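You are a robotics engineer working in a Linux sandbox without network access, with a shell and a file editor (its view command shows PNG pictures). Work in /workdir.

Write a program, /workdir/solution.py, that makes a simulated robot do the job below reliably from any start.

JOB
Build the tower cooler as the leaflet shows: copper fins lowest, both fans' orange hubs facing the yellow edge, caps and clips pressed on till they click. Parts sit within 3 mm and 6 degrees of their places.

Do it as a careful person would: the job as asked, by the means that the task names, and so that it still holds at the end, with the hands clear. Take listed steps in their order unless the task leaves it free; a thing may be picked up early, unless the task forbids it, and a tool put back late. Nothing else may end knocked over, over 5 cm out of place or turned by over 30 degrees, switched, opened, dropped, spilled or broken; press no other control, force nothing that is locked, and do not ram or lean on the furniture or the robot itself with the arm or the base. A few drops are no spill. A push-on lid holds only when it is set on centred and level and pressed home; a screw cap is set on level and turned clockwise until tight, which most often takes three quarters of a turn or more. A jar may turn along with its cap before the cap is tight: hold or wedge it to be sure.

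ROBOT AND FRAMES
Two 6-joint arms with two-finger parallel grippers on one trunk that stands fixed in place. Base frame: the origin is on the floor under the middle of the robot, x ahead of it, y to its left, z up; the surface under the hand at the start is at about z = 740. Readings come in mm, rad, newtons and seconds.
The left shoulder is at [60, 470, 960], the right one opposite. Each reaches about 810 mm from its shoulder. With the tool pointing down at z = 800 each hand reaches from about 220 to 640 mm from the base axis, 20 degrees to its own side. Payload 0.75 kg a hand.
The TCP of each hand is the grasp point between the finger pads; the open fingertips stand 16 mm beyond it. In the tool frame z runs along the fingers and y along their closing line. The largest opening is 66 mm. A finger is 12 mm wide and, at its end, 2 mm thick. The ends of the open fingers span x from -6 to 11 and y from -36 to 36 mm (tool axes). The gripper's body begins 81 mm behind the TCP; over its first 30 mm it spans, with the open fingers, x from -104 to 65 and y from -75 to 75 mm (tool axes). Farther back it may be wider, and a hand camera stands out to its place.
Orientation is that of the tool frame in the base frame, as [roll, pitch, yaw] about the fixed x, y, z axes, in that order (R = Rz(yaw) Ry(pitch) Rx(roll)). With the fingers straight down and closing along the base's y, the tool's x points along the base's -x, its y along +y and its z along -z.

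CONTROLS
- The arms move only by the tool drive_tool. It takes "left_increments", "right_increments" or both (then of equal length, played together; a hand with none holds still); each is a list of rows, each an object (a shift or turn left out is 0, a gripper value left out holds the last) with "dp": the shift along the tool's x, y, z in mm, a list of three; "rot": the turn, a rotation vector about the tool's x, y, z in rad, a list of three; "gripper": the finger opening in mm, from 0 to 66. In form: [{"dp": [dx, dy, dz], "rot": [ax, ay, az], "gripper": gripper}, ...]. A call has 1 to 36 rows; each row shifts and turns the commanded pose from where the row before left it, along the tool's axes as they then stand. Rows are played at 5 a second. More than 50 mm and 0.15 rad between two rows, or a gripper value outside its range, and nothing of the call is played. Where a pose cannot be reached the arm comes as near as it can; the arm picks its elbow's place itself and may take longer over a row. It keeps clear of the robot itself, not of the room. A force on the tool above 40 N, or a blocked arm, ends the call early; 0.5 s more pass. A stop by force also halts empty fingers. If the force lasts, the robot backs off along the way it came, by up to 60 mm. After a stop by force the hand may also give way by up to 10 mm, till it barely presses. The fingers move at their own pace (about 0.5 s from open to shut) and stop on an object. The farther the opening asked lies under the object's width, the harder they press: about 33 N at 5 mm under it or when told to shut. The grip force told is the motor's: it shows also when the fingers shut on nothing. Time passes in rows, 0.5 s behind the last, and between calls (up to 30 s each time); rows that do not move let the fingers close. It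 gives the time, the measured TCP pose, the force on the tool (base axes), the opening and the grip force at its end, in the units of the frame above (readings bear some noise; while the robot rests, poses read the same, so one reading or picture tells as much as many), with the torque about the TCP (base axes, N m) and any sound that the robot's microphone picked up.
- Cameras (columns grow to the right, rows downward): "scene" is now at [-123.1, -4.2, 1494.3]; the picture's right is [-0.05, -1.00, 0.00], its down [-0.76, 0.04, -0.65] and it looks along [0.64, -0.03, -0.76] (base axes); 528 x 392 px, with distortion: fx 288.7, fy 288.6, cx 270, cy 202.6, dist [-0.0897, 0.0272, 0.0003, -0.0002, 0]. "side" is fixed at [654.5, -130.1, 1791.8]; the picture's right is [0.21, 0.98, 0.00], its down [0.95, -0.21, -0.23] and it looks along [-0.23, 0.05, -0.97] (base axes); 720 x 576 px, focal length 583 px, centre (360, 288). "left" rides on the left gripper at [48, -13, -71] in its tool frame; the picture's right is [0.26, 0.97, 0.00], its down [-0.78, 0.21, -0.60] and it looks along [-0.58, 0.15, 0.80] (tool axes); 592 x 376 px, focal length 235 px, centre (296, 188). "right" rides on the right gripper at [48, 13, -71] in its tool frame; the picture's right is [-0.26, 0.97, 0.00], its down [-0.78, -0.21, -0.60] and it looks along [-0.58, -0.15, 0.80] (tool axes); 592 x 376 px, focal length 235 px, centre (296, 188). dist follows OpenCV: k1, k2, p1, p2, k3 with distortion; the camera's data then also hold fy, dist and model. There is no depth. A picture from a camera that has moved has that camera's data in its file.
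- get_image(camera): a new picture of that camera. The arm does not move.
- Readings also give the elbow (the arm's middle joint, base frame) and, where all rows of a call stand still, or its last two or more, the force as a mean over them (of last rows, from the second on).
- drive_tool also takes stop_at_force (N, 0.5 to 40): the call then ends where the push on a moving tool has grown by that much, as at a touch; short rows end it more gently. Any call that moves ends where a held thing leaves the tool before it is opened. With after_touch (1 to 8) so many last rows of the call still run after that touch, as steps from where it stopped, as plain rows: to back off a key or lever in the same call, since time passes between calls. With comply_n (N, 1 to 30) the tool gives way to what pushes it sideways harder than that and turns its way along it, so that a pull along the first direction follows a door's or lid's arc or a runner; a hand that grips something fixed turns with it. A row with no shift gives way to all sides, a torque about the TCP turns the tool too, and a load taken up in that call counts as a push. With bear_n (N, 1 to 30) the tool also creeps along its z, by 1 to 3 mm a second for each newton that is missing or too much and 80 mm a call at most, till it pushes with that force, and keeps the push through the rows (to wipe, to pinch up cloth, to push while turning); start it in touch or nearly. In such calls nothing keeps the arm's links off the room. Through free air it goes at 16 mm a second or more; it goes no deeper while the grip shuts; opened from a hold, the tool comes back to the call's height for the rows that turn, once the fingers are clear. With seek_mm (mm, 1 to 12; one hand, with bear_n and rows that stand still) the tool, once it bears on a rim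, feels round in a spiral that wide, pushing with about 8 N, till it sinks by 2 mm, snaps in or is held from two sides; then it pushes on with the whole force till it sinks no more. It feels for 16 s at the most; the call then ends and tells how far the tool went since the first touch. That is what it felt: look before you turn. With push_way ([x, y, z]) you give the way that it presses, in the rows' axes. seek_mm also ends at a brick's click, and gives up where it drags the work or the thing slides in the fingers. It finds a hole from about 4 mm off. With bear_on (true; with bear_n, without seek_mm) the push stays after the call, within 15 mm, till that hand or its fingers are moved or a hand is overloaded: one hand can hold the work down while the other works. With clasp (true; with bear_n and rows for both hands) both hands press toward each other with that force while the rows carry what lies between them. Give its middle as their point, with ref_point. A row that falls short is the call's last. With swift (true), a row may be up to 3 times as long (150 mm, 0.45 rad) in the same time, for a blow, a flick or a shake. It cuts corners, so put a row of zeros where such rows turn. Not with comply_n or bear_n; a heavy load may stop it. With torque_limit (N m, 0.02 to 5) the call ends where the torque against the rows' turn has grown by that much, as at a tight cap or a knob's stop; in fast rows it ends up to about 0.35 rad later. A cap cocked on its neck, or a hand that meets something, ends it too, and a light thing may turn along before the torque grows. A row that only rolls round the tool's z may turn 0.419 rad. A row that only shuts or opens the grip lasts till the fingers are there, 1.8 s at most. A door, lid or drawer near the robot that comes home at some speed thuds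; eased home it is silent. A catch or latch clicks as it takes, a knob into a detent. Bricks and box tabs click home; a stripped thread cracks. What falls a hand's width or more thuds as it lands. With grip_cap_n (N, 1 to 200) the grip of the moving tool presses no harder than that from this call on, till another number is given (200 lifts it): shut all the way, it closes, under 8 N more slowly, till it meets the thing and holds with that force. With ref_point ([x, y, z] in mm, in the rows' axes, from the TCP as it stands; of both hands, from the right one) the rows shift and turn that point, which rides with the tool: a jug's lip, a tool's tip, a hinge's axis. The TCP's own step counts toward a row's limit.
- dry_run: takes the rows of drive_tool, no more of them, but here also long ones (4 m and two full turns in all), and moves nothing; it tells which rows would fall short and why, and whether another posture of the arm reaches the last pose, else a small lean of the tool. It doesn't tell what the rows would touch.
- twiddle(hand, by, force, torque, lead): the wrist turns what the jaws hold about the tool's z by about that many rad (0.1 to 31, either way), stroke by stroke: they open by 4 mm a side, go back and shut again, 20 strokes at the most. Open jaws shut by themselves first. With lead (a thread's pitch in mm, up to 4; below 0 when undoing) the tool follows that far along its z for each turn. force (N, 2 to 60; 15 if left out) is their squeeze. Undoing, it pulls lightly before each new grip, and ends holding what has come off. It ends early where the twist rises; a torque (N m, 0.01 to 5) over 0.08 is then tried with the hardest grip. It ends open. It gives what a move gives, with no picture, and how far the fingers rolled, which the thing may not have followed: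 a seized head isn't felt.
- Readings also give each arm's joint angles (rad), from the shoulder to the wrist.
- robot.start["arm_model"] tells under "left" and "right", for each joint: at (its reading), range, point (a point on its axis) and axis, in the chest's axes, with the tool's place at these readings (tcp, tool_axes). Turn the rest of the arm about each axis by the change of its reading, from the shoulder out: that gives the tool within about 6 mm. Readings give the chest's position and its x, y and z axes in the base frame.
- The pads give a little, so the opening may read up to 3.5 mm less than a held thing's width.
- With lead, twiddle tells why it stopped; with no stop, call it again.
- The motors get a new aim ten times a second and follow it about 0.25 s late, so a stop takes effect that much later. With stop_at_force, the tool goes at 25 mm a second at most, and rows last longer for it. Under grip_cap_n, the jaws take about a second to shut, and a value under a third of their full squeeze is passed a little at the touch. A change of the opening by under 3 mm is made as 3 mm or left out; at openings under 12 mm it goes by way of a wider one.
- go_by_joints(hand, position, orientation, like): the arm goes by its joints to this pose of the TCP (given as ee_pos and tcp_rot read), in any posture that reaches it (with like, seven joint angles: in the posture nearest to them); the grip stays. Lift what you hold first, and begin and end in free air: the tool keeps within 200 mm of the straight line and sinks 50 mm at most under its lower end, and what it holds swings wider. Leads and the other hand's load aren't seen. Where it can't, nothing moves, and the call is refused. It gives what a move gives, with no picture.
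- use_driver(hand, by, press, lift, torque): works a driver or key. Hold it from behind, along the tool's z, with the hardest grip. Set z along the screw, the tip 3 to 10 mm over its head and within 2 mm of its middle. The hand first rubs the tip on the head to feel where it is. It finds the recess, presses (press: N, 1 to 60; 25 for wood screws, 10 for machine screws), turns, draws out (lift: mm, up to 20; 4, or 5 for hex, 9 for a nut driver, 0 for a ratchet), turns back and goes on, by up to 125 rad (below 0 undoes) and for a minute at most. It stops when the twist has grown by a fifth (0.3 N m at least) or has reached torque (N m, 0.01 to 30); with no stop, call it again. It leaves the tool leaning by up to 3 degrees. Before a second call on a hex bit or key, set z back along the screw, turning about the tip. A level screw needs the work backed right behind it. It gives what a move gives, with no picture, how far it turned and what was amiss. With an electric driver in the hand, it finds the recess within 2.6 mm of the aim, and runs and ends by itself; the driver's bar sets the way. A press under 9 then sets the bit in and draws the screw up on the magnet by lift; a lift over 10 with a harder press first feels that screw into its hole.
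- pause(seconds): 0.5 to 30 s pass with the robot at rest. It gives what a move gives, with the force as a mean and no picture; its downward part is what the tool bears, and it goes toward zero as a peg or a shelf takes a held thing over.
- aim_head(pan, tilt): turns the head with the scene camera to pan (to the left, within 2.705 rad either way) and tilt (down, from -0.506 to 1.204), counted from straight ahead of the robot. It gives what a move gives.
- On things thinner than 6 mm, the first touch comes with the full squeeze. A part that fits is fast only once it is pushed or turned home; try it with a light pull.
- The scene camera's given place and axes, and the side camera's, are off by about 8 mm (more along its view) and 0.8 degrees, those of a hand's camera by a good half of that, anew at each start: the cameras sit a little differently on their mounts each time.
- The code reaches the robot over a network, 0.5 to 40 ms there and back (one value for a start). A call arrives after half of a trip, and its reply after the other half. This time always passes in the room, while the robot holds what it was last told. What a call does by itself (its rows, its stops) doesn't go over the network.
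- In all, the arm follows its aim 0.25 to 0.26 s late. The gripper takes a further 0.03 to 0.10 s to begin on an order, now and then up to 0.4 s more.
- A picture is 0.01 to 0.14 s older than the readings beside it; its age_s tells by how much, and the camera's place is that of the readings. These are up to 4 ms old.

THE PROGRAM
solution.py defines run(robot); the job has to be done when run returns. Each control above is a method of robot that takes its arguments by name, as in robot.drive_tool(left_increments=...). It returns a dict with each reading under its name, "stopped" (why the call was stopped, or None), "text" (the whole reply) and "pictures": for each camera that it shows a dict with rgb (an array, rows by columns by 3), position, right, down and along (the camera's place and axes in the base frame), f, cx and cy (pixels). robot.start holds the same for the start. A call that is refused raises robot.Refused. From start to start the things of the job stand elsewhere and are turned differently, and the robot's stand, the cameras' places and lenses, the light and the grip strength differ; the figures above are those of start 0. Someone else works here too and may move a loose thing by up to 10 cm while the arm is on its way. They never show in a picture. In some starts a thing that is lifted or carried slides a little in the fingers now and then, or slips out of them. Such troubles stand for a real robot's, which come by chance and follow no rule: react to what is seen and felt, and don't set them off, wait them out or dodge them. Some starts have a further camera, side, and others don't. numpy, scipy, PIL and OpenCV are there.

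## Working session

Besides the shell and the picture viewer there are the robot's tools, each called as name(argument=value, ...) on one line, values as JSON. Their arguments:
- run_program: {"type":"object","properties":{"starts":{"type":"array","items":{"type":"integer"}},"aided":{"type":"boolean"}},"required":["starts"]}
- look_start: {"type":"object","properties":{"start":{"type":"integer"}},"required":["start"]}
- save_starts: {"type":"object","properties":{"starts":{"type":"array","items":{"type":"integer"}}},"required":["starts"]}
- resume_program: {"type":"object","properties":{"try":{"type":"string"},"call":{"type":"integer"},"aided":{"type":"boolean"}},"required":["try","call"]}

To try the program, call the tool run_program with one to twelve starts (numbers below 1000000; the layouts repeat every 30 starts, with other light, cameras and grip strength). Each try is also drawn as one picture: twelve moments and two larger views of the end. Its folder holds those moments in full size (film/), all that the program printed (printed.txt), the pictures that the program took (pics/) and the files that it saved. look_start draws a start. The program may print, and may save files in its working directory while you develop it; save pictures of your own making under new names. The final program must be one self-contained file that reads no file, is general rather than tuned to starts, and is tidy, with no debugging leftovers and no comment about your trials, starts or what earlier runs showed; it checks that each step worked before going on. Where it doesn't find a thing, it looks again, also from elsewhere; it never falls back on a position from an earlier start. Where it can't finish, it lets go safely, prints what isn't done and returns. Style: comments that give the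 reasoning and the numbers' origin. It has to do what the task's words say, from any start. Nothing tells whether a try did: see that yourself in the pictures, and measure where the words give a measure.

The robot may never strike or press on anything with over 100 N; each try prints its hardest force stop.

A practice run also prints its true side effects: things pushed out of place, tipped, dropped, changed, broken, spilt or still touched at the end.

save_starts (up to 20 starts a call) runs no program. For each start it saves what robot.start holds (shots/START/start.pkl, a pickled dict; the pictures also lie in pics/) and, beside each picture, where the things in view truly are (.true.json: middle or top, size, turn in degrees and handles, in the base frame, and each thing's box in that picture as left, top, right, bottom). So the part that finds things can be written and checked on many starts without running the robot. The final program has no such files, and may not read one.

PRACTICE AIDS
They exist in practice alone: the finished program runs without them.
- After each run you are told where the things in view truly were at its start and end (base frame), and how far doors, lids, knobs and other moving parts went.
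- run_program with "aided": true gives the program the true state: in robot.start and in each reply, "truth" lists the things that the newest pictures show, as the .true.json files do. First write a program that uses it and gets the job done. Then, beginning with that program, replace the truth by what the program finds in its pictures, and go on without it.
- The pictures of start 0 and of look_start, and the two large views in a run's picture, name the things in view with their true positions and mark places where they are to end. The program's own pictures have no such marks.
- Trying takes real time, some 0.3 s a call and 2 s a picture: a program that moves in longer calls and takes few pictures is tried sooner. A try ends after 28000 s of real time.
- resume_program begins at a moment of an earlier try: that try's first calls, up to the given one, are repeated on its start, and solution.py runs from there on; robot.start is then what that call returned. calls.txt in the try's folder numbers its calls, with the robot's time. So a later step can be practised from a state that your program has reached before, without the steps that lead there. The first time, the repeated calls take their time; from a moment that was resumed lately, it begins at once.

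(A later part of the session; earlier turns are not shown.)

```bash
cd /workdir; cat dev/off.py | head -50; cat exp/logger.py | head -90
```

```text
"""offline helpers: from off import *"""
import sys,os,glob,time,pickle,traceback,builtins
os.chdir('/tmp')
for f in sorted(glob.glob('/workdir/src/[a-y]_*.py'))+['/workdir/exp/logger.py']: exec(compile(open(f).read(),f,'exec'))
print=builtins.print
def states(run,st): return sorted(int(f.split('_')[-1][:-4]) for f in glob.glob('/workdir/runs/%03d_start%d/state_*.pkl'%(run,st)))
def matpic(b,name='/workdir/v/mat.png',extra=()):
    im=np.dstack([b.mat*90,b.mat*130,b.mat*60]).astype(np.uint8)
    for p in b.standing(): im[footprint(p.kind,p.pose)]=(255,255,255) if p.kind!='core' else (0,140,255)
    for pts in extra: im[cells(pts)]=(0,0,255)
    im=im.transpose(1,0,2)[::-1,::-1]
    cv2.imwrite(name,cv2.resize(im,None,fx=CELL*0.9,fy=CELL*0.9,interpolation=cv2.INTER_NEAREST))
def getpic(run,st,n,b):
    """the Picture of call n, with the arm's state set"""
    L=pickle.load(open('/workdir/runs/%03d_start%d/log.pkl'%(run,st),'rb')); e=L[n-1]; side=e['kw']['camera']; arm=b.arms[side=='right']
    d=dict(e['out']['pictures'][side]); d['rgb']=cv2.imdecode(np.frombuffer(d['rgb'],np.uint8),1)
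    arm.opening=next(f['out'][side+'_gripper_width'] for f in L[n-1::-1] if side+'_gripper_width' in f['out'])
    class R:
        def get_image(s,camera): return {'pictures':{side:d}}
    arm.robot=R(); return arm,arm.look(),e['out'].get('truth')
def overlay(pic,items,k=2):
    im=cv2.resize(np.ascontiguousarray(pic.rgb[:,:,::-1]),None,fx=k,fy=k,interpolation=cv2.INTER_CUBIC)
    for (shape,pose),col in zip(items,[(0,255,255),(0,255,0),(255,0,255),(255,255,0)]*3):
        e=pic.edges_of(shape,pose,whole=True)
        for p in (pic.project(carry(pose,e[:,:3]))+0.5)*k: cv2.circle(im,(int(p[0]),int(p[1])),1,col,-1)
    return im

# ---------------- dev logger
import pickle, time, traceback
np.set_printoptions(precision=2, suppress=True, linewidth=200)
import builtins
_dbg = open('debug.txt', 'w'); _R = []
def print(*a):
    builtins.print('%4d' % (_R[0].n if _R else 0), *a, file=_dbg, flush=True)
    if not str(a[0]).startswith(('  ', 'route')): builtins.print(_R[0].n if _R else 0, str(' '.join(map(str, a)))[-400:] if 'Traceback' in str(a[0]) else ' '.join(map(str, a))[:90])
class Logged:
    def __init__(s, r): s.r = r; s.start = r.start; s.Refused = r.Refused; s.log = []; s.truth = r.start.get('truth'); s.n = 0; _R.append(s)
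    def __getattr__(s, name):
        f = getattr(s.r, name)
        def call(**kw):
            out = f(**kw); s.n += 1
            e = dict(name=name, kw=kw, out={k: v for k, v in out.items() if k != 'pictures'}, n=s.n)
            if out.get('truth'): s.truth = out['truth']
            for l in out['text'].split('\n'):
                if l.startswith('heard'): print('   ' + l)
            e['out']['pictures'] = {c: {**p, 'rgb': cv2.imencode('.png', np.asarray(p['rgb']))[1].tobytes()} for c, p in (out.get('pictures') or {}).items() if name == 'get_image'}
            s.log.append(e); return out
        return call
    def save(s): pickle.dump(s.log, open('log.pkl', 'wb'))
NAME={'cooler core':'core','fan cradle':'cradle','copper fin pack':'copper','aluminium fin pack':'aluminium','top cover':'cover','cooler fan':'fan','pipe cap':'cap','fan clip':'clip'}
def save_state(b, n):
    pickle.dump(dict(arms=[{k: getattr(a, k) for k in ('side','shoulder','errors','q','aim','grip','opening','told_mount','mount')} for a in b.arms], sited=b.sited,
                     parts=[(p.kind, p.pose) for p in b.standing()], extra=[(p.rest, p.flat) for p in b.standing()], lost=[(p.kind, p.pose) for p in b.lost], mat=b.mat, built=b.built), open('state_%d.pkl' % n, 'wb'))
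def load_state(r, run, start, n):
    import glob
    d = pickle.load(open(glob.glob('/workdir/runs/%03d_start%d/state_%d.pkl' % (run, start, n))[0], 'rb'))
    real = Arm.__init__
    def fake(s, robot, side):
        s.grip = 0; s.__dict__.update(next(a for a in d['arms'] if a['side'] == side)); s.robot = robot; s.load = s.taken = s.grasp = s.held = s.hold = s.picture = None; s.clicked = False
    Arm.__init__ = fake; b = Builder(r); Arm.__init__ = real
    parts = [Stay(k, T) for k, T in d['parts']]; b.core = next(p for p in parts if p.kind == 'core'); b.loose = [p for p in parts if p.kind != 'core']; b.mat = d['mat']
    for p, (h, f) in zip(parts, d.get('extra', ())): p.rest, p.flat = (h if np.ndim(h) else level(p.pose, h) if f else p.pose), f
    b.sited = d.get('sited', True); b.lost = [Stay(k, T) for k, T in d.get('lost', ())]
    for k, T in d['built']: b.add_to_tower(k, T)
    if r is not None: r.n = n
    return b
def tru(r, kind): return [(t['centre'], t['yaw'], t['tilt'], t['foot_top_z']) for t in r.truth if NAME.get(t['name']) == kind]
def job(r, b, upto=16, survey=True):
    t = time.process_time()
    try:
        if survey: b.survey(); print('  survey', len(b.loose), [p.kind for p in b.lost])
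        for k, (kind, seat) in list(enumerate(STEPS))[len(b.built):upto]:
            print('  STEP', k, kind); save_state(b, r.n); b.do_step(k, kind, seat)
    except Failure as e: print('FAIL', e)
    except Exception: print(traceback.format_exc())
    save_state(b, r.n)
    try:
        b.withdraw(); b.unload(); a = b.nearest_arm(b.core.pose[:3, 3])
        for yaw in (0.9, -0.9): b.view(a, b.core.pose[:3, 3] + 70 * UP, 230, yaw)
        b.stand_back(); r.get_image(camera='scene')
    except Exception: print(traceback.format_exc())
    print('built %d cpu %.0f' % (len(b.built), time.process_time() - t)); r.save()
def resync(b, run, start, n0, n1):
    """bring the arms' aims from the state at call n0 to call n1, by replaying the rows"""
    import glob
    L = pickle.load(open(glob.glob('/workdir/runs/%03d_start%d/log.pkl' % (run, start))[0], 'rb'))
    for arm in b.arms:
        T = arm.chain(arm.aim)[-1]
        for e in L:
            if n0 < e['n'] <= n1 and e['name'] == 'drive_tool':
                for row in e['kw'].get(arm.side + '_increments', ()):
                    T = T @ step(np.r_[row['dp'], row['rot']]); arm.grip = row.get('gripper', arm.grip)
                last = e['out']
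        arm.aim = arm.inverse(T); arm.read(last)
```

```bash
cd /workdir; cat src/g_world.py src/h_bench.py
```

```text
# ======================================================================================
# The bench: where the parts lie.  The same sightings teach the arms' errors, because a part
# that lies still has to appear in one place, level, from every posture of both arms.
# ======================================================================================
COUNTS = {"core": 1, "cradle": 1, "cover": 1, "copper": 2, "aluminium": 4, "fan": 2, "clip": 2, "cap": 4}
ERROR_SPREAD = np.array([0.012, 0.012, 0.012, 0.035, 0.03, 0.07, 6, 3, 4, 1, 1, 1, 0.005, 0.005, 0.005])
READING_SPREAD = np.array([0.4, 0.4, 0.4, 0.004, 0.004, 0.004])     # what these errors leave unexplained
HALF_TURN = turn(z=np.pi)


class Sighting:
    def __init__(self, picture, kind, fit, screens=()):
        self.arm, self.q, self.kind, self.share, self.merit = picture.arm, picture.q, kind, fit.share, fit.merit
        self.seen = inv(picture.camera) @ fit.pose
        self.hub = hub_vote(picture, fit.pose, screens) if kind == "fan" else 0.0
        self.misfit = 0.0       # against the other sightings of the part: the sum of six squared deviations
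        # Blur makes a part look a little larger or smaller, so its distance is less sure than the fit says.
        along = np.r_[carry(inv(fit.pose), picture.eye), 0, 0, 0] * 0.012
        self.variance = inv(fit.info + np.diag([1e-4] * 3 + [1.0] * 3)) + np.outer(along, along)

    @property
    def pose(self):
        return self.arm.pose_at(self.q) @ self.arm.mount @ self.seen

    def turn_like(self, pose):
        """All but the core look the same after half a turn, and a cap after any."""
        if self.kind == "cap":
            self.seen = self.seen @ turn(z=heading(pose) - heading(self.pose))
        elif self.kind != "core" and self.pose[:3, 0] @ pose[:3, 0] < 0:
            flip = np.array([-1, -1, 1, -1, -1, 1])
            self.seen, self.hub, self.variance = self.seen @ HALF_TURN, -self.hub, self.variance * np.outer(flip, flip)

    def linearise(self, pose):
        """The miss against this pose, and its change with each of the arm's errors."""
        frames = [shift(*self.arm.errors[6:9]) @ T for T in self.arm.chain(self.q + self.arm.errors[:6])]
        here = frames[-1] @ step(self.arm.errors[9:]) @ self.arm.mount @ self.seen
        axes = np.array([T[:3, k] for T, k in zip(frames, JOINT_AXES)] + list(frames[-1][:3, :3].T))
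        pivots = np.array([T[:3, 3] for T in frames[:6] + frames[-1:] * 3])
        turns = np.c_[np.cross(axes, here[:3, 3] - pivots), axes]
        shifts = np.c_[np.vstack([np.eye(3), axes[6:]]), np.zeros((6, 3))]
        twists = np.vstack([turns[:6], shifts, turns[6:]])
        return offset(pose, here), (twists.reshape(-1, 3) @ pose[:3, :3]).reshape(-1, 6).T


class Stay:
    """A part's time in one place, with the sightings of it there."""

    def __init__(self, kind, pose, sightings=()):
        self.kind, self.pose, self.sightings = kind, pose, list(sightings)
        self.rest = shift(z=TABLE + 3) if kind == "cap" else RESTS[kind][0]     # a pose with its height and tilt
        self.flat = kind not in ("cap", "clip")     # whether those are sure, as it lies on the mat or on its pegs
        self.failed = []                            # the hand's poses, in its frame, that did not take it

    def lay(self, pose, flat, rest=None):
        self.pose, self.rest, self.flat, self.failed = pose, pose if rest is None else rest, flat, []

    def resting(self):
        """The pose, put back to the known height and tilt; one picture tells those too poorly."""
        pose = self.pose @ turn(*np.cross(self.rest[2, :3], self.pose[2, :3]))
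        return shift(z=self.rest[2, 3] - pose[2, 3]) @ pose

    @property
    def evidence(self):
        return sum(s.share - 0.55 for s in self.sightings)

    @property
    def hub(self):
        return sum(s.hub for s in self.sightings)

    @property
    def doubtful(self):
        """It takes two or three sightings to be sure of a part, and a sight of a fan's face."""
        return self.evidence < 0.6 or (self.kind == "fan" and abs(self.hub) < 0.3 and not self.awkward)

    @property
    def sunken(self):
        """Whether it would reach deeper into the bench than a picture errs."""
        return corners_of(self.kind, self.pose)[:, 2].min() < TABLE - 7

    @property
    def awkward(self):
        """Whether it lies so that no grip suits it."""
        return self.kind != "cap" and (lean(self.pose) > 120 * DEG if self.kind == "clip" else lean(self.pose) > 40 * DEG)

    def settle(self):
        """Round the pose off to the way that the part must be lying."""
        if self.hub < 0:
            self.pose = self.pose @ HALF_TURN
        above = self.pose[2, 3] - TABLE
        if self.kind == "cap" and above < 12.5:       # on the mat, or on something 8 mm thick
            self.pose = level(self.pose, TABLE + 8 * (above > 3.8))
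        elif self.kind != "cap" and not self.flat:
            if self.kind == "fan":      # it is the same on each of its edges
                self.pose = max((self.pose @ FAN_FACE @ turn(z=k * np.pi / 2) @ inv(FAN_FACE) for k in range(4)), key=lambda pose: pose[2, 2])
            rests = [on_mat(self.kind, tilt_of(self.pose))] + [lie.rest for lie in lies_of(self.kind) if self.kind != "clip"]
            rests = [rest for rest in rests if (np.abs(self.pose[2] - rest[2]) < (0.05, 0.04, 0.12, 3.5)).all()]
            self.lay(self.pose, bool(rests), *rests[:1])
            self.pose = self.resting()

    def rest_error(self):
        """How far the pose is from lying as expected, in deviations, and the derivative."""
        up = self.pose[2, :3]
        tilt = 0.003 if self.flat or self.kind == "cap" else 0.07 if self.kind == "clip" else 0.3
        spread = np.array([tilt, tilt, tilt, 1.0 if self.flat else 10.0])
        J = np.zeros((4, 6))
        J[:3, 3:], J[3, :3] = np.cross(np.eye(3), up), up
        return (self.pose[2] - self.rest[2]) / spread, J / spread[:, None]


def adjust(arms, stays, rounds=4):
    """Least squares over the stays' poses and the errors of both arms or none; outliers fade out."""
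    size = 15 * len(arms) + 6 * len(stays)
    for _ in range(rounds):
        H, g = np.zeros((size, size)), np.zeros(size)
        for k, arm in enumerate(arms):
            own = np.arange(15 * k, 15 * k + 15)
            H[own, own] += ERROR_SPREAD ** -2
            g[own] += arm.errors / ERROR_SPREAD ** 2
        for k, stay in enumerate(stays):
            own = 15 * len(arms) + np.arange(6 * k, 6 * k + 6)
            miss, J = stay.rest_error()
            H[np.ix_(own, own)] += J.T @ J + 1e-6 * np.eye(6)
            g[own] += J.T @ miss
            for s in stay.sightings:
                s.turn_like(stay.pose)
                miss, J = s.linearise(stay.pose)
                W = inv(s.variance + J[:, 9:] * READING_SPREAD ** 2 @ J[:, 9:].T)
                s.misfit = miss @ W @ miss
                W /= 1 + s.misfit / 10
                J, both = (np.c_[J, -np.eye(6)], np.r_[15 * arms.index(s.arm) + np.arange(15), own]) if arms else (-np.eye(6), own)
                H[np.ix_(both, both)] += J.T @ W @ J
                g[both] += J.T @ W @ miss
        change = -np.linalg.solve(H, g)
        for k, arm in enumerate(arms):
            arm.errors = arm.errors + change[15 * k:15 * k + 15]
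        for stay, d in zip(stays, change[15 * len(arms):].reshape(-1, 6)):
            stay.pose = stay.pose @ step(d)


def consensus(views):
    """The stay on which most views of one part agree, however it may lie.  A view is a list of
    the sightings that one picture allows; its poorer ones count for less."""
    stays, worth = [], {s: s.merit / max(other.merit for other in view) - 0.7 for view in views for s in view}
    for seed in list(worth)[::-1]:
        axis = seed.pose[:3, 2]
        stay = Stay(seed.kind, seed.pose, [max(view, key=lambda s: s.pose[:3, 2] @ axis + worth[s]) for view in views if view])
        stay.lay(stay.pose, False)
        adjust([], [stay])
        stay.sightings = [s for s in stay.sightings if s.misfit < 50]
        adjust([], [stay])
        stays.append(stay)
    return max(stays, key=lambda stay: sum(map(worth.get, stay.sightings)) + 0.1 * stay.evidence - stay.sunken)


def grouped(sightings, gate):
    """Sightings of one kind that agree within gate(kind) become one stay."""
    stays = []
    for s in sorted(sightings, key=lambda s: -s.share):
        pose = s.pose
        if s.kind != "clip":        # along the line of sight to the height at which it should be
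            eye, height = (s.arm.pose_at(s.q) @ s.arm.mount)[:3, 3], Stay(s.kind, pose).rest[2, 3]
            pose = shift(*eye + (pose[:3, 3] - eye) * (height - eye[2]) / (pose[2, 3] - eye[2])) @ turn(z=heading(pose))
        period = 2 * np.pi if s.kind in ("core", "clip") else np.pi
        near = [(norm(stay.pose[:2, 3] - pose[:2, 3]), k) for k, stay in enumerate(stays) if stay.kind == s.kind
                and (s.kind == "cap" or abs(wrap(heading(stay.pose, 1) - heading(pose, 1), period)) < 0.35)]
        if near and min(near)[0] < gate(s.kind):
            stays[min(near)[1]].sightings.append(s)
        else:
            stays.append(Stay(s.kind, pose, [s]))
    return stays


def reconciled(arms, sightings):
    """Before the arms are known, only the parts that exist once can be matched between pictures."""
    sure = [s for s in sightings if s.kind not in ("fan", "cap", "clip")]
    adjust(arms, grouped(sure, lambda kind: 90 if COUNTS[kind] == 1 else 0), 6)
    adjust(arms, grouped(sure, lambda kind: 25))
    stays = grouped(sightings, lambda kind: 11 if kind == "cap" else 15)
    adjust(arms, stays)
    return stays
# Views that cover the bench: (x, y, the way the camera looks).  The second set looks from other
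# sides, for what the first one missed.
VIEWS = [{"right": [(300, -110, 0.2), (420, -110, 0.2), (540, -110, 0.2), (670, -110, 0.2), (670, -380, 0.2), (540, -380, 0.2),
                    (420, -380, 0.2), (300, -380, 0.2), (400, -270, 1.7), (450, -80, 1.7), (520, -380, -1.2)],
          "left": [(300, 170, -0.2), (420, 170, -0.2), (540, 170, -0.2), (620, 60, -0.2), (400, 20, -1.8), (430, 250, 1.0)]},
         {"right": [(x, y, yaw) for y, yaw in ((-480, -1.0), (-330, 1.2), (-180, -0.6), (-30, 1.2)) for x in (290, 430, 570, 690)],
          "left": [(x, y, yaw) for y, yaw in ((300, -1.2), (120, 0.6)) for x in (300, 450, 600)]}]
CELL = BENCH[1, 0] - BENCH[0, 0]
GRID = len(set(BENCH[:, 1])), len(set(BENCH[:, 0]))
NOWHERE = np.zeros(GRID, bool)


def cells(points):
    """Row and column of the bench's grid under each point."""
    index = np.clip(np.rint((points[..., 1::-1] - BENCH[0, 1::-1]) / CELL), 0, np.subtract(GRID, 1)).astype(int)
    return index[..., 0], index[..., 1]


def footprint(kind, pose, margin=0.0):
    """The grid cells under a part."""
    mask = np.zeros(GRID, np.uint8)
    cv2.fillConvexPoly(mask, cv2.convexHull(np.array(cells(corners_of(kind, pose))[::-1], np.int32).T.copy()), 1)
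    return cv2.dilate(mask, cv2.getStructuringElement(cv2.MORPH_ELLIPSE, (2 * round(margin / CELL) + 1,) * 2)) > 0


def middle(part):
    return centre_of(part.kind, part.pose)


def believed(stays):
    """The best attested stays of each kind.  Larger parts go first, and what would stand
    inside one of them is some detail of it."""
    chosen = []
    for kind, count in COUNTS.items():
        taken = np.zeros(GRID, bool)
        for part in chosen:
            if part.kind != "cover" or kind == "fan":
                taken |= footprint(part.kind, part.pose, 20 if kind == "fan" and part.kind in PACKS else 0)
        candidates = [s for s in stays if s.kind == kind and (kind == "clip" or not taken[cells(middle(s))])]
        chosen += sorted(candidates, key=lambda s: -s.evidence)[:count]
    return chosen


class Bench:
    """The parts that are still loose, the tower, and where the mat is bare."""

    def __init__(self, robot):
        self.arms = [Arm(robot, "left"), Arm(robot, "right")]
        self.loose = []
        self.lost = []                  # parts that are not where they were
        self.core = None
        self.sited = False              # whether the core stands where it is to be built on
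        self.built = []                 # (kind, pose on the core) of what has been put on
        self.tower = SHAPES["core"]
        self.mat = np.zeros(GRID, bool)

    def other(self, arm):
        return self.arms[arm is self.arms[0]]

    def shape_of(self, part):
        return self.tower if part is self.core else SHAPES[part.kind]

    def standing(self, but=None):
        return [part for part in self.loose + [self.core] if part not in (None, but)]

    def add_to_tower(self, kind, seat):
        """The more play a part has on the tower, the less its edges say about where the rods are."""
        self.built.append((kind, seat))
        self.tower = Shape().add(self.tower).add(SHAPES[kind], seat, {"cap": 1.0, "cover": 0.5, "cradle": 0.5}.get(kind, 0.1))

    def take_away(self, part):
        """What lay with bare mat all round it leaves bare mat."""
        self.loose.remove(part)
        under = footprint(part.kind, part.pose, 12 if part.kind == "fan" else 8)
        around = footprint(part.kind, part.pose, 20) & ~under
        for other in self.standing():
            around &= ~footprint(other.kind, other.pose, 8)
        if around.any() and self.mat[around].mean() > 0.85:
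            self.mat |= under

    def lose(self, part):
        """Note that a part has to be looked for; returns the trouble to be raised."""
        if part in self.loose:
            self.take_away(part)
        self.lost.append(part)
        return Trouble("the %s is not where it was" % part.kind)

    def note_mat(self, picture):
        pixels = picture.project(BENCH + TABLE * UP)
        bare = cv2.erode(colours(picture)["mat"].astype(np.uint8), np.ones((2, 2), np.uint8))
        self.mat |= (picture.shows(pixels) & (picture.at(bare, pixels) > 0)).reshape(GRID)

    def look(self, arm):
        picture = arm.look()
        self.note_mat(picture)
        return picture

    def view(self, arm, target, distance, yaw=None):
        """A picture of a place, or None if the arm cannot get one."""
        pose = arm.viewpoint(np.asarray(target, float), distance, yaw)
        if pose is not None and arm.load is None:
            self.other(arm).park()
            arm.travel(pose, grip=0)
            return arm.look()

    def nearest_arm(self, place):
        return min(self.arms, key=lambda arm: (arm.load is not None, norm(place - arm.shoulder)))

    def closer_views(self, part, k):
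        """Two views from either side of a part; the larger k, the more from the side."""
        place = middle(part)
        arm = self.nearest_arm(place)
        if part.kind == "fan" and k and not part.awkward:       # its faces show best at the wide picture's ends
            outward = np.arctan2(*(place - arm.shoulder)[1::-1])
            return [(arm, place + side * (60 + 30 * k) * part.pose[:3, 1], 250, outward + wrap(heading(part.pose) - outward, np.pi)) for side in (-1, 1)]
        return [(arm, place + side * 50 * part.pose[:3, level_axis(part.pose)], 260, side * (0.4 + 0.5 * k)) for side in (-1, 1)]

    def wide_views(self, views):
        return [(arm, (x, y, TABLE), 370, yaw) for arm in self.arms[::-1] for x, y, yaw in views[arm.side]]

    # ---- finding everything
    def survey(self):
        """Look over the whole bench, and again closely at whatever stays doubtful."""
        pictures, sightings = [], []

        def take(views):
            for picture in filter(None, (self.view(*view) for view in views)):
                pictures.append(copy.copy(picture))     # without the large maps that are made next
                sightings.extend(Sighting(picture, kind, fit) for kind, fit in parts_in(picture))
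            return believed(reconciled(self.arms, sightings))

        for views in VIEWS:
            parts = take(self.wide_views(views))
            for k in range(3):
                closer = [view for part in parts if part.doubtful for view in self.closer_views(part, k)]
                parts = take(closer) if closer else parts
            if len(parts) == sum(COUNTS.values()) and not any(part.doubtful for part in parts):
                break
        while pictures:
            picture = pictures.pop()
            picture.camera = picture.arm.pose_at(picture.q) @ picture.arm.mount
            self.note_mat(picture)
        for part in parts:
            print("   survey", part.kind, part.pose[:3, 3], round(lean(part.pose) / DEG), round(part.evidence, 2), round(part.hub, 2))
            part.settle()
            if part.kind == "cap" and any(p.kind == "cover" and footprint(p.kind, p.pose)[cells(middle(part))] for p in parts):
                part.pose = level(part.pose, TABLE + PLATE)
        # What has not been seen is searched for one by one, beginning in the middle of the bench.
        self.lost = [Stay(kind, shift(450, -100, TABLE)) for kind in COUNTS for _ in range(COUNTS[kind] - sum(p.kind == kind for p in parts))]
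        self.core = next(part for part in parts + self.lost if part.kind == "core")
        self.loose = [part for part in parts if part is not self.core]

    # ---- finding one part again
    def screens_for(self, part):
        """(shape, pose) of what may hide some of a part."""
        return [(self.shape_of(p), p.pose) for p in self.standing(part) if norm(p.pose[:3, 3] - part.pose[:3, 3]) < 160]

    def unaccounted(self, part, pose):
        """Whether what was seen at this pose can be this part: it is not one that is known, or some detail of one."""
        place, (apart, clear) = centre_of(part.kind, pose), (8, 3) if part.kind == "cap" else (14, 0)
        return corners_of(part.kind, pose)[:, 2].min() > TABLE - 20 and all(
            norm(middle(p) - place) > apart if p.kind == part.kind else self.shape_of(p).depth(carry(inv(p.pose), place[None]))[0] < -clear
            for p in self.standing(part))

    def strays(self, picture, part):
        """Sightings of this part's kind, however it lies, that no known part accounts for."""
        kind, others = part.kind, self.standing(part)
        tower = [(self.tower, self.core.pose)] * (part is not self.core)

        def unknown(fit):
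            return self.unaccounted(part, fit.pose)

        if kind == "cap":       # a sighting does not tell its height, so the known caps are blanked out
            for pose in [p.pose for p in others if p.kind == kind] + [self.core.pose @ seat for k, seat in self.built if k == kind]:
                picture.blind |= picture.outline(SHAPES[kind], pose, 2)
            fits = sorted(caps_in(picture, tower), key=lambda fit: norm((fit.pose - part.pose)[:2, 3]))
            return [Sighting(picture, kind, fit) for fit in fits]
        fits = list(filter(unknown, sighted(picture, kind, lies_of(kind)[0])))
        if not any(fit.share > 0.85 for fit in fits):
            # It may lie on the tower; or against or under something, and have no outline on that side.
            on_tower, blanked = BENCH[norm((BENCH - self.core.pose[:3, 3])[:, :2], axis=1) < 75], copy.copy(picture)
            blanked.blind = np.bitwise_or.reduce([picture.blind] + [picture.outline(self.shape_of(p), p.pose, 2) for p in others])
            for view, rise, places in ((picture, 0, BENCH), (picture, 40, on_tower), (picture, 100, on_tower), (blanked, 0, BENCH)):
                for lie in lies_of(kind):
                    fits += filter(unknown, sighted(view, kind, lie._replace(rest=shift(z=rise) @ lie.rest), True, places))
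        return [Sighting(picture, kind, fit, tower) for fit in distinct(fits, lambda pose: centre_of(kind, pose))]

    def sight_again(self, picture, part, stay):
        """The sightings of a lost part near where it was last seen: from some sides a clip or a
        cradle looks much the same whichever way up it is."""
        if part.kind == "cap":
            misses = [(norm(picture.project(s.pose[:3, 3]) - picture.project(stay.pose[:3, 3])), s) for s in self.strays(picture, part)]
            return [s for miss, s in sorted(misses, key=lambda item: item[0])[:1] if miss < 25]

        def fit_from(pose, spread):
            starts = [turned(pose, a * DEG, centre) for a in (-6, 0, 6)]
            fit = picture.find(SHAPES[part.kind], starts, 20, spread, screens, 5)
            return picture.fit(SHAPES[part.kind], fit.pose, spread, screens=screens)

        screens, centre, found = self.screens_for(stay) if part is not self.core else (), centre_of(part.kind, np.eye(4)), []
        for roll in {"clip": (0, 90, 180, 270), "cradle": (0, 180)}.get(part.kind, (0,)):
            fit = fit_from(stay.pose @ shift(*centre) @ turn(y=roll * DEG) @ shift(*-centre), (15, 15, 15, 0.15, 0.15, 0.15))
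            square = grounded(part.kind, fit.pose)
            if square is not None:      # that is how most things come to rest, so it is believed if it fits about as well
                other = fit_from(square, prior_in(inv(square)[:3, :3], (15, 15, 2, 0.008, 0.008, 0.15)))
                fit = other if other.share > fit.share - 0.04 else fit
            if fit.share > PROOF[part.kind][0] and fit.seen > 50:
                found.append(Sighting(picture, part.kind, fit, screens))
        return found

    def examine(self, part, sightings):
        """Whether further views bear out one of a picture's sightings of a lost part; if so it gets its new pose."""
        views = [sightings]
        stay = consensus(views)
        for k in range(3):
            for picture in filter(None, (self.view(*view) for view in self.closer_views(stay, k))):
                views.append(self.sight_again(picture, part, stay))
                stay = consensus(views)
            print("   examine", part.kind, middle(stay), round(lean(stay.pose) / DEG), [[(round(s.share, 2), s in stay.sightings) for s in v] for v in views], round(stay.hub, 2))
            if len(stay.sightings) <= k + 1:
                return False
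            if not stay.doubtful:
                break
        if stay.doubtful or stay.sunken or not self.unaccounted(part, stay.pose):
            return False
        stay.settle()
        part.pose, part.flat, part.rest = stay.pose, stay.flat, stay.rest
        return True

    def find_again(self, part, everywhere=True):
        """Look for a lost part, first around its last place; whether it was found."""
        last, tried = part.pose[:3, 3] * (1, 1, 0) + TABLE * UP, []
        views = [(self.nearest_arm(last), last, 340, yaw) for yaw in (None, 1.0, -1.0)]
        views += [view for more in VIEWS if everywhere for view in self.wide_views(more)]
        for picture in filter(None, (self.view(*view) for view in views)):
            self.note_mat(picture)
            if part is self.core and self.built:        # its colours are covered up by now
                if self.measure(picture, part, 110, range(-40, 41, 10), least=0.6):
                    return True
                continue
            for sighting in self.strays(picture, part):
                if sum(norm(centre_of(part.kind, sighting.pose) - place) < 25 for place in tried) < 2:
                    tried.append(centre_of(part.kind, sighting.pose))
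                    if self.examine(part, [sighting] + self.sight_again(picture, part, Stay(part.kind, sighting.pose))):
                        self.loose += [part] * (part is not self.core)
                        return True
        return False

    # ---- finding one part exactly
    def measure(self, picture, part, reach, turns=(0,), screens=(), least=0.5):
        """Update a part's pose from a picture, if at least this share of its edges is found."""
        screens = list(screens) + self.screens_for(part)
        if part.kind == "cap":
            fit = cap_near(picture, part.pose, reach)
        else:
            start, spread = part.resting(), (10, 10, 1.5, 0.004, 0.004, 0.1) if part.flat else (10, 10, 2.5, 0.025, 0.025, 0.1)
            fit = picture.find(self.shape_of(part), [turned(start, a * DEG) for a in turns], reach, prior_in(inv(start)[:3, :3], spread), screens)
        print("   measure", part.kind, round(fit.share, 2), round(fit.seen), offset(part.pose, fit.pose) * (1, 1, 1, 57, 57, 57),
              "" if part.kind == "cap" else painted(picture, PAINT[part.kind], fit.pose)[:, 0])
        if fit.share > least:
            part.pose = fit.pose
        return fit.share > least
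```

```bash
cd /workdir; cat src/j_skills.py
```

```text
# ======================================================================================
# Handling: taking a part, setting it down, and getting it into a hand that can put it on.
# ======================================================================================
class Handler(Planner):
    def regard_load(self, arm):
        """Measure how the part sits in the fingers.  They centre it and square it up along their closing
        line, but it may have slid between them or swung about that line; that is believed only on good evidence."""
        kind, picture, tool = arm.load.kind, self.look(arm), arm.pose
        back = inv(arm.taken)

        def fitted(start, expected, spread, reaches):
            return picture.fit(SHAPES[kind], tool @ start, prior_in(back[:3, :3], spread, carry(back, TIP)), reaches, expected=tool @ expected)

        # A clip's ends are hidden or out of the picture, so where it was taken counts for more.
        fit = fitted(arm.grasp, arm.taken, (0.5, 0.4, 0.7, 0.01, 0.007, 0.02) if kind == "clip" else (1.5, 0.4, 0.7, 0.01, 0.015, 0.02), (4, 2.5, 1.5))
        print("   load", kind, round(fit.share, 2), round(fit.seen), offset(arm.grasp, inv(tool) @ fit.pose) * (1, 1, 1, 57, 57, 57))
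        least = fit.share + 0.1
        for x, z, swing in lattice((0, -5, 5), (0, 4, -4), (0, -7, 7, -15, 15, -26, 26)):
            if least > 0.97:
                break
            start = shift(*TIP + (x, 0, z)) @ turn(y=swing * DEG) @ shift(*-TIP) @ inv(back)
            other = fitted(start, start, (3, 0.4, 1.5, 0.01, 0.06, 0.02), (7, 4, 2.5, 1.5))
            merit = other.share - (abs(x) + abs(z)) / 200 - abs(swing) / 400
            if merit > least and other.seen > 0.6 * fit.seen:
                fit, least, arm.taken = other, merit, inv(tool) @ other.pose
                print("   LOAD", kind, round(fit.share, 2), round(fit.seen), offset(arm.grasp, inv(tool) @ fit.pose) * (1, 1, 1, 57, 57, 57))
        if fit.share < 0.4:
            raise Trouble("the %s sits oddly in the fingers" % kind)
        arm.grasp, arm.picture = inv(tool) @ fit.pose, picture
        return picture

    def reach_for(self, arm, part, grip, above=20):
        """Look, come nearer and look again, go down and shut the fingers.  Returns the part's pose in the tool frame."""
        planned, place = part.pose, middle(part)
        part.failed.append(grip.tool)
        self.other(arm).park()
        arm.travel(arm.drawn_in(shift(z=above - 20) @ part.pose @ grip.tool @ shift(15, 0, -70)), grip=grip.opening)
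        if not self.measure(self.look(arm), part, 14, (-8, 0, 8)):
            raise self.lose(part)
        if part.kind == "cap":      # from this far, its place is sure but not how it lies
            part.pose = shift(*middle(part) - place) @ planned
        arm.move(arm.drawn_in(shift(z=above) @ part.pose @ grip.tool))
        if not self.measure(self.look(arm), part, 5):
            raise self.lose(part)
        if part.kind == "cap" and part.pose[:3, 2] @ planned[:3, 2] < 0.97:
            raise Trouble("the cap lies otherwise than it seemed")
        T = part.pose @ grip.tool
        for height in (above - 8, 4):
            arm.move(arm.drawn_in(shift(z=height) @ T), pace=10)
        arm.move(T, pace=10, free=False)
        if (arm.pose - T)[2, 3] > 1.5:
            arm.move(shift(z=-1) @ T, pace=10, free=False)
        if (arm.pose - T)[2, 3] > 3.5:
            raise self.missed(part, "met something beside")
        miss = offset(T, arm.pose)
        arm.set_grip(0)
        print("   pick", part.kind, arm.side, "pitch %.0f skew %.0f" % (grip.pitch / DEG, grip.skew / DEG), "miss", miss[:3], "width", arm.opening, grip.hold.width, arm.reply[arm.side + "_grasp_force"])
        # The pads give, so the opening reads up to 3.5 mm less than the width; more, and a part has jammed askew.
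        if not max(grip.hold.width - 4, 0.8) < arm.opening < grip.hold.width + (0.6 if grip.skew else 2):
            if part.kind == "cap" and arm.opening < 1:      # it stands lower than it seemed
                part.pose = shift(z=TABLE + 6 - middle(part)[2]) @ part.pose
            arm.set_grip(grip.opening)
            raise self.missed(part, "missed")
        part.failed.pop()
        return shift(-miss[0], 0, -miss[2]) @ grip.held

    def missed(self, part, how):
        """Another grip is tried next.  If that fails too, the part is looked at afresh from several sides."""
        if len(part.failed) % 2 == 0:
            self.lose(part)
        return Trouble("the fingers %s the %s" % (how, part.kind))

    def pick(self, arm, part, grip):
        """Take a part.  If grips keep failing on one that may be wedged or leaning, it gets a push first."""
        way = not part.flat and len(part.failed) % 4 == 3 and self.best_shove(part)
        if way and not way.blockers:
            self.shove(way)
            raise Trouble("the %s had to be pushed free" % part.kind)
        arm.take(part, grip, self.reach_for(arm, part, grip))
        self.take_away(part)
        arm.move(arm.drawn_in(shift(z=25) @ arm.pose), pace=8)
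        self.regard_load(arm)

    def let_go(self, arm, spare):
        arm.load = None
        arm.set_grip(min(WIDEST, arm.hold.width + spare))

    def put(self, arm, goal):
        """Set the load down on the mat and see that it lies there."""
        part = arm.load
        self.other(arm).park()
        arm.travel(shift(z=22) @ goal @ inv(arm.grasp))
        with contextlib.suppress(Trouble):      # however it sits, it has to be set down
            self.regard_load(arm)
        T = goal @ inv(arm.grasp)
        arm.move(shift(z=6) @ T, pace=10)
        arm.move(shift(z=-2) @ T, pace=5, free=False)
        miss = (arm.pose @ arm.grasp - goal)[:3, 3]
        print("   put miss", miss)
        if miss[2] > 4:
            self.mat &= ~footprint(part.kind, goal, 12)
            raise Trouble("something lies where the %s was to go" % part.kind)
        part.lay(shift(*miss[:2]) @ goal, True, on_mat(part.kind, tilt_of(goal)))
        if part.kind == "cap":
            part.pose = cap_at((*middle(part)[:2], TABLE + 6), tilt_of(goal), heading(goal, 1) - np.pi / 2)
        arm.relax()
        self.loose.append(part)
        self.let_go(arm, 12)
        arm.move(shift(z=22) @ T, pace=12)
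        if not self.measure(self.look(arm), part, 8, (-6, 0, 6)):
            raise self.lose(part)

    def clear(self, way, reserved=NOWHERE, depth=0):
        """Set aside one of the things that hinder this way; whether there was any."""
        hindrances = self.lying_on(way.part) + way.blockers
        if hindrances:
            self.set_aside(hindrances[0], reserved | footprint(way.part.kind, way.part.pose, 30), depth + 1)
        return bool(hindrances)

    def move_part(self, part, find_goals, pitches=ANY_PITCH, reserved=NOWHERE, depth=0):
        """Take a part to the best of the places that find_goals() lists; whether there was a way."""
        for _ in range(5 if depth < 4 else 0):
            way = self.plan(part, find_goals(), 25, pitches)
            if way is None:
                break
            if not self.clear(way, reserved, depth):
                self.pick(way.arm, part, way.grip)
                self.put(way.arm, way.goal)
                return True
        return False

    def set_aside(self, part, reserved, depth=0):
        """Move a part to a free place outside the reserved cells.  If it is hemmed in, it is pushed clear."""
        rest = on_mat(part.kind, tilt_of(part.pose))
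        if any(self.move_part(part, lambda: self.handy_spots(part, rest, reserved, arm), ANY_PITCH, reserved, depth) for arm in self.arms[::-1]):
            return
        way = self.push_clear(part) or self.best_shove(part)
        if way is not None:
            self.shove(way)
        raise Trouble("the %s cannot be lifted out of the way" % part.kind)

    def relay(self, part, finals):
        """Set a part down where one of these (cost, arm, grip) can take it."""
        finals = sorted((final for final in finals if final[0] < np.inf), key=lambda final: final[0])
        for count in (10, 60):
            few = [final for arm in self.arms for final in [f for f in finals if f[1] is arm][:count]]
            if few and self.move_part(part, lambda: self.relay_spots(part, few)):
                return
        if not self.nudge(part):
            if not self.set_right(part):
                raise Failure("the %s lies where it cannot be taken" % part.kind)
            raise Trouble("the %s had to be pushed free" % part.kind)

    def push_along(self, way):
        """Push a part with the shut fingertips."""
        arm, (start, end) = way.arm, way.grip
        print("   push along", way.part.kind, offset(way.part.pose, way.goal) * (1, 1, 1, 57, 57, 57))
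        self.other(arm).park()
        arm.travel(shift(z=25) @ start, grip=0)
        for height in (12, 5, 1):
            arm.move(shift(z=height) @ start, pace=10)
        self.lose(way.part)     # in case the push ends early
        arm.move(shift(z=1) @ end, pace=6, free=False, stop_at_force=20)      # less than would shift the tower
        arm.move(arm.drawn_in(shift(z=25) @ end), pace=10)
        self.lost.remove(way.part)
        way.part.pose = way.goal
        self.loose.append(way.part)

    def shove(self, way):
        """A push after which the part, and whatever the fingers may have brushed, has to be found again."""
        way.part.failed.append(way.grip[0])
        self.push_along(way)
        for part in {way.part, *way.blockers}:
            self.lose(part)

    def nudge(self, part):
        """Push a part at the edge of reach so that it comes nearer or turns to where it can be gripped;
        whether there was a way."""
        way = self.push_into_reach(part)
        if way is not None and not self.clear(way):
            self.push_along(way)
            if not self.measure(self.view(way.arm, middle(part), 230) or self.look(way.arm), part, 25, range(-30, 31, 6)):
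                raise self.lose(part)
        return way is not None

    def roll_up(self, way):
        """A fan that lies flat, or a cradle that lies upside down, is too wide for the fingers.  So one of them
        bears on its top, which lets the other press on its side, and they roll it over its far edge.  Neither
        slides if the two forces are about equal."""
        arm, part, (edge, hands) = way.arm, way.part, way.grip
        print("   roll up", arm.side, edge[:3, 3], heading(edge) / DEG, hands[0][:3, 2], round(way.cost))
        edge = inv(part.pose) @ edge
        self.other(arm).park()
        arm.travel(arm.drawn_in(shift(z=50) @ part.pose @ edge @ hands[0]), grip=WIDEST)
        self.measure(self.look(arm), part, 10, (-4, 0, 4))
        edge = part.pose @ edge
        part.failed.append(edge @ hands[0])
        for aside, height in ((3, 20), (3, 6), (-2, 2), (0, -3)):
            arm.move(edge @ shift(0, aside, height) @ hands[0], pace=10 if height > 5 else 4, free=height > 5)
        try:
            arm.move(arm.pose, press=13)
            arm.set_grip(58, grip_cap_n=13)
            print("   rolled", arm.opening, arm.reply[arm.side + "_force"], arm.reply[arm.side + "_grasp_force"])
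            for stage in (hands[1:2], hands[2:len(ROLL)]):
                arm.move(*(edge @ T for T in stage), press=13)
                print("   rolled", arm.opening, arm.reply[arm.side + "_force"], arm.reply[arm.side + "_grasp_force"], (arm.pose - edge @ stage[-1])[:3, 3])
                if arm.opening < 59:
                    raise Trouble("the fingers slid off the %s" % part.kind)
            arm.move(*(edge @ T for T in hands[len(ROLL):]), pace=6, press=7)
            print("   tipped", (arm.pose - edge @ hands[-1])[:3, 3])
        finally:
            self.lose(part)
            arm.relax()
            arm.set_grip(WIDEST, grip_cap_n=200)
        arm.move(shift(z=8) @ arm.pose, arm.drawn_in(shift(z=8) @ arm.pose @ shift(z=-50)), pace=10)

    def set_right(self, part):
        """One step toward making a part that fell awkwardly lie so that it can be gripped; whether there was one."""
        flat = part.kind in ("fan", "cradle") and np.ptp(corners_of(part.kind, part.pose)[:, 2]) < 40 and middle(part)[2] < TABLE + 35
        roll = flat and self.best_roll(part, part.pose, self.room([part]))
        way = roll or (flat and self.push_to_roll(part)) or self.best_shove(part)
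        if way is not None and not self.clear(way):
            if roll:
                self.roll_up(way)
            else:
                self.shove(way)
        return way is not None

    def turn_cap(self, cap):
        """Give a cap a quarter turn toward upright: take it with the hand leaning one way, and set it
        down with the hand leaning the other way.  It rocks the last 10 degrees by itself."""
        rest = shift(z=1) @ on_mat("cap", tilt_of(cap.pose) - 80)
        if not self.move_part(cap, lambda: self.handy_spots(cap, rest), STEEP):
            self.relay(cap, [(cost, self.arms[1], grip) for cost, grip in grips(cap, STEEP[:1], False)])

    def fetch(self, kind, goals, rise):
        """Take a part of this kind in a grip with which it can go to one of the goals: (arm, goal)."""
        for _ in range(10):
            parts = [part for part in self.loose if part.kind == kind and not part.awkward]
            if not parts:
                raise Failure("no %s can be found that lies fit for a grip" % kind)
            parts.sort(key=lambda part: norm(part.pose[:3, 3] - self.core.pose[:3, 3]))
            upright = [part for part in parts if tilt_of(part.pose) == 0]
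            ways = [way for way in (self.plan(part, goals, rise, GENTLE, True) for part in upright) if way]
            if ways:
                way = min(ways, key=lambda way: way.cost + 80 * len(self.lying_on(way.part)))
                if not self.clear(way):
                    self.pick(way.arm, way.part, way.grip)
                    return way.arm, way.goal
            elif upright:
                self.relay(upright[0], [(cost + self.best_goal(arm, grip.held, grip.hold.width, goals, rise)[0], arm, grip)
                                        for cost, grip in grips(upright[0], GENTLE, True) if not grip.skew for arm in self.arms])
            elif kind == "cap":
                self.turn_cap(parts[0])
            else:
                taken = self.fetch_lying_clip(parts, goals, rise)
                if taken:
                    return taken
        raise Trouble("no way to take the %s" % kind)

    # ---- turning a clip upright between the two hands
    def fetch_lying_clip(self, clips, goals, rise):
        """Returns (arm, goal), or None after a step that only prepares the way."""
        def last_leg(taker):
            options = [(abs(pitch) + self.best_goal(taker, grip.held, OVER_BAR.width, goals, rise)[0], grip)
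                       for pitch in GENTLE for grip in (Grip(OVER_BAR, flip, pitch * DEG) for flip in (0, np.pi))]
            return sorted((option for option in options if option[0] < np.inf), key=lambda option: option[0])[:3]

        onward = {giver: last_leg(self.other(giver)) for giver in self.arms}
        givers = [giver for giver in self.arms if onward[giver]]
        ways = [Way(cost + onward[giver][0][0] + 80 * len(self.lying_on(clip)), clip, giver, grip, None, blockers)
                for giver in givers for clip in clips for cost, grip, blockers in self.picks(giver, clip, GENTLE, True)]
        for way in sorted(ways, key=lambda way: way.cost)[:8]:
            _, pose, grip = self.meeting(way.arm, way.grip.held, onward[way.arm])
            if pose is not None:
                if self.clear(way):
                    return None
                self.pick(way.arm, way.part, way.grip)
                self.hand_over(way.arm, pose, grip)
                taker = self.other(way.arm)
                return taker, self.best_goal(taker, grip.held, OVER_BAR.width, goals, rise)[1]
        return self.relay(clips[0], [(cost + onward[giver][0][0], giver, grip) for giver in givers
                                     for cost, grip in grips(clips[0], GENTLE, True) if not grip.skew and grip.hold.cost < 6])

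    def meeting(self, giver, held, options):
        """Where the other hand can take the clip over with one of these (cost, grip): (cost, the clip's pose, grip)."""
        taker, best = self.other(giver), (np.inf, None, None)
        giving = carry(inv(held), hand_points(22))
        for cost, grip in options:
            if cKDTree(giving).query(carry(grip.tool, hand_points(grip.opening)))[0].min() < 9:
                continue
            # The giver's fingers should not stand between the taker's camera and the socket.
            cost += 10 * (carry(grip.held @ inv(held), TIP)[0] > 0)
            for yaw, roll, _ in lattice(np.arange(0, 360, 20), (35, 45, 55), 0):
                axes = turn(z=yaw * DEG) @ turn(y=roll * DEG)
                # Each hand keeps to its own side.
                if (axes @ (inv(held) - grip.tool))[1, 2] * np.sign(giver.shoulder[1]) < -1.1:
                    for place in lattice((330, 380, 430), (-80, 0, 80), TABLE + 210):
                        pose = shift(*place) @ axes
                        T, U = pose @ inv(held), pose @ grip.tool
                        if giver.reaches(T, 25) and taker.reaches(U, 25):
                            total = cost + posture_cost(giver, T) + posture_cost(taker, U) + abs(roll - 45) / 5 + abs(place[1]) / 40
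                            best = min(best, (total, pose, grip), key=lambda item: item[0])
        return best

    def hand_over(self, giver, pose, grip):
        """One hand holds the clip out, turned by half a right angle, and the other takes it from
        the side that is to be its top."""
        taker, clip = self.other(giver), giver.load
        print("   meeting", giver.side, pose[:3, 3], heading(pose) / DEG, lean(pose) / DEG)
        giver.travel(pose @ inv(giver.grasp))
        self.regard_load(giver)
        pose = giver.pose @ giver.grasp
        # From afar the taker sees both ends of the bar.  The giver's fingers keep it square about its x.
        taker.travel(pose @ grip.tool @ shift(22, 0, -85), grip=grip.opening)
        for spread, slides in (((4, 4, 3, 0.008, 0.025, 0.06), (0, -6, 6)), ((1.5, 0.4, 0.5, 0.003, 0.01, 0.02), (0,))):
            picture = taker.look()
            fit = max((picture.fit(SHAPES["clip"], pose @ shift(y=slide), spread, (10, 6, 4, 2.5, 1.5), [(finger_shape(giver.opening), giver.pose)], pose)
                       for slide in slides), key=lambda fit: fit.share)
            print("   sees", round(fit.share, 2), round(fit.seen), offset(pose, fit.pose) * (1, 1, 1, 57, 57, 57))
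            if fit.share > 0.45:
                pose = fit.pose
            taker.move(pose @ grip.tool @ shift(z=-20), pace=15)
        T = pose @ grip.tool
        for back in (12, 7, 3, 0):
            taker.move(T @ shift(z=-back), pace=8)
        miss = offset(T, taker.pose)
        taker.set_grip(0)
        print("   took", miss * (1, 1, 1, 57, 57, 57), taker.opening)
        if not -4 < taker.opening - grip.hold.width < 2:
            taker.set_grip(grip.opening)
            raise Trouble("the handover missed")
        taker.take(clip, grip, shift(-miss[0], 0, -miss[2]) @ grip.held)
        self.let_go(giver, 12)
        giver.move(giver.pose @ shift(z=-60), pace=15)
        giver.park()
        self.regard_load(taker)
```

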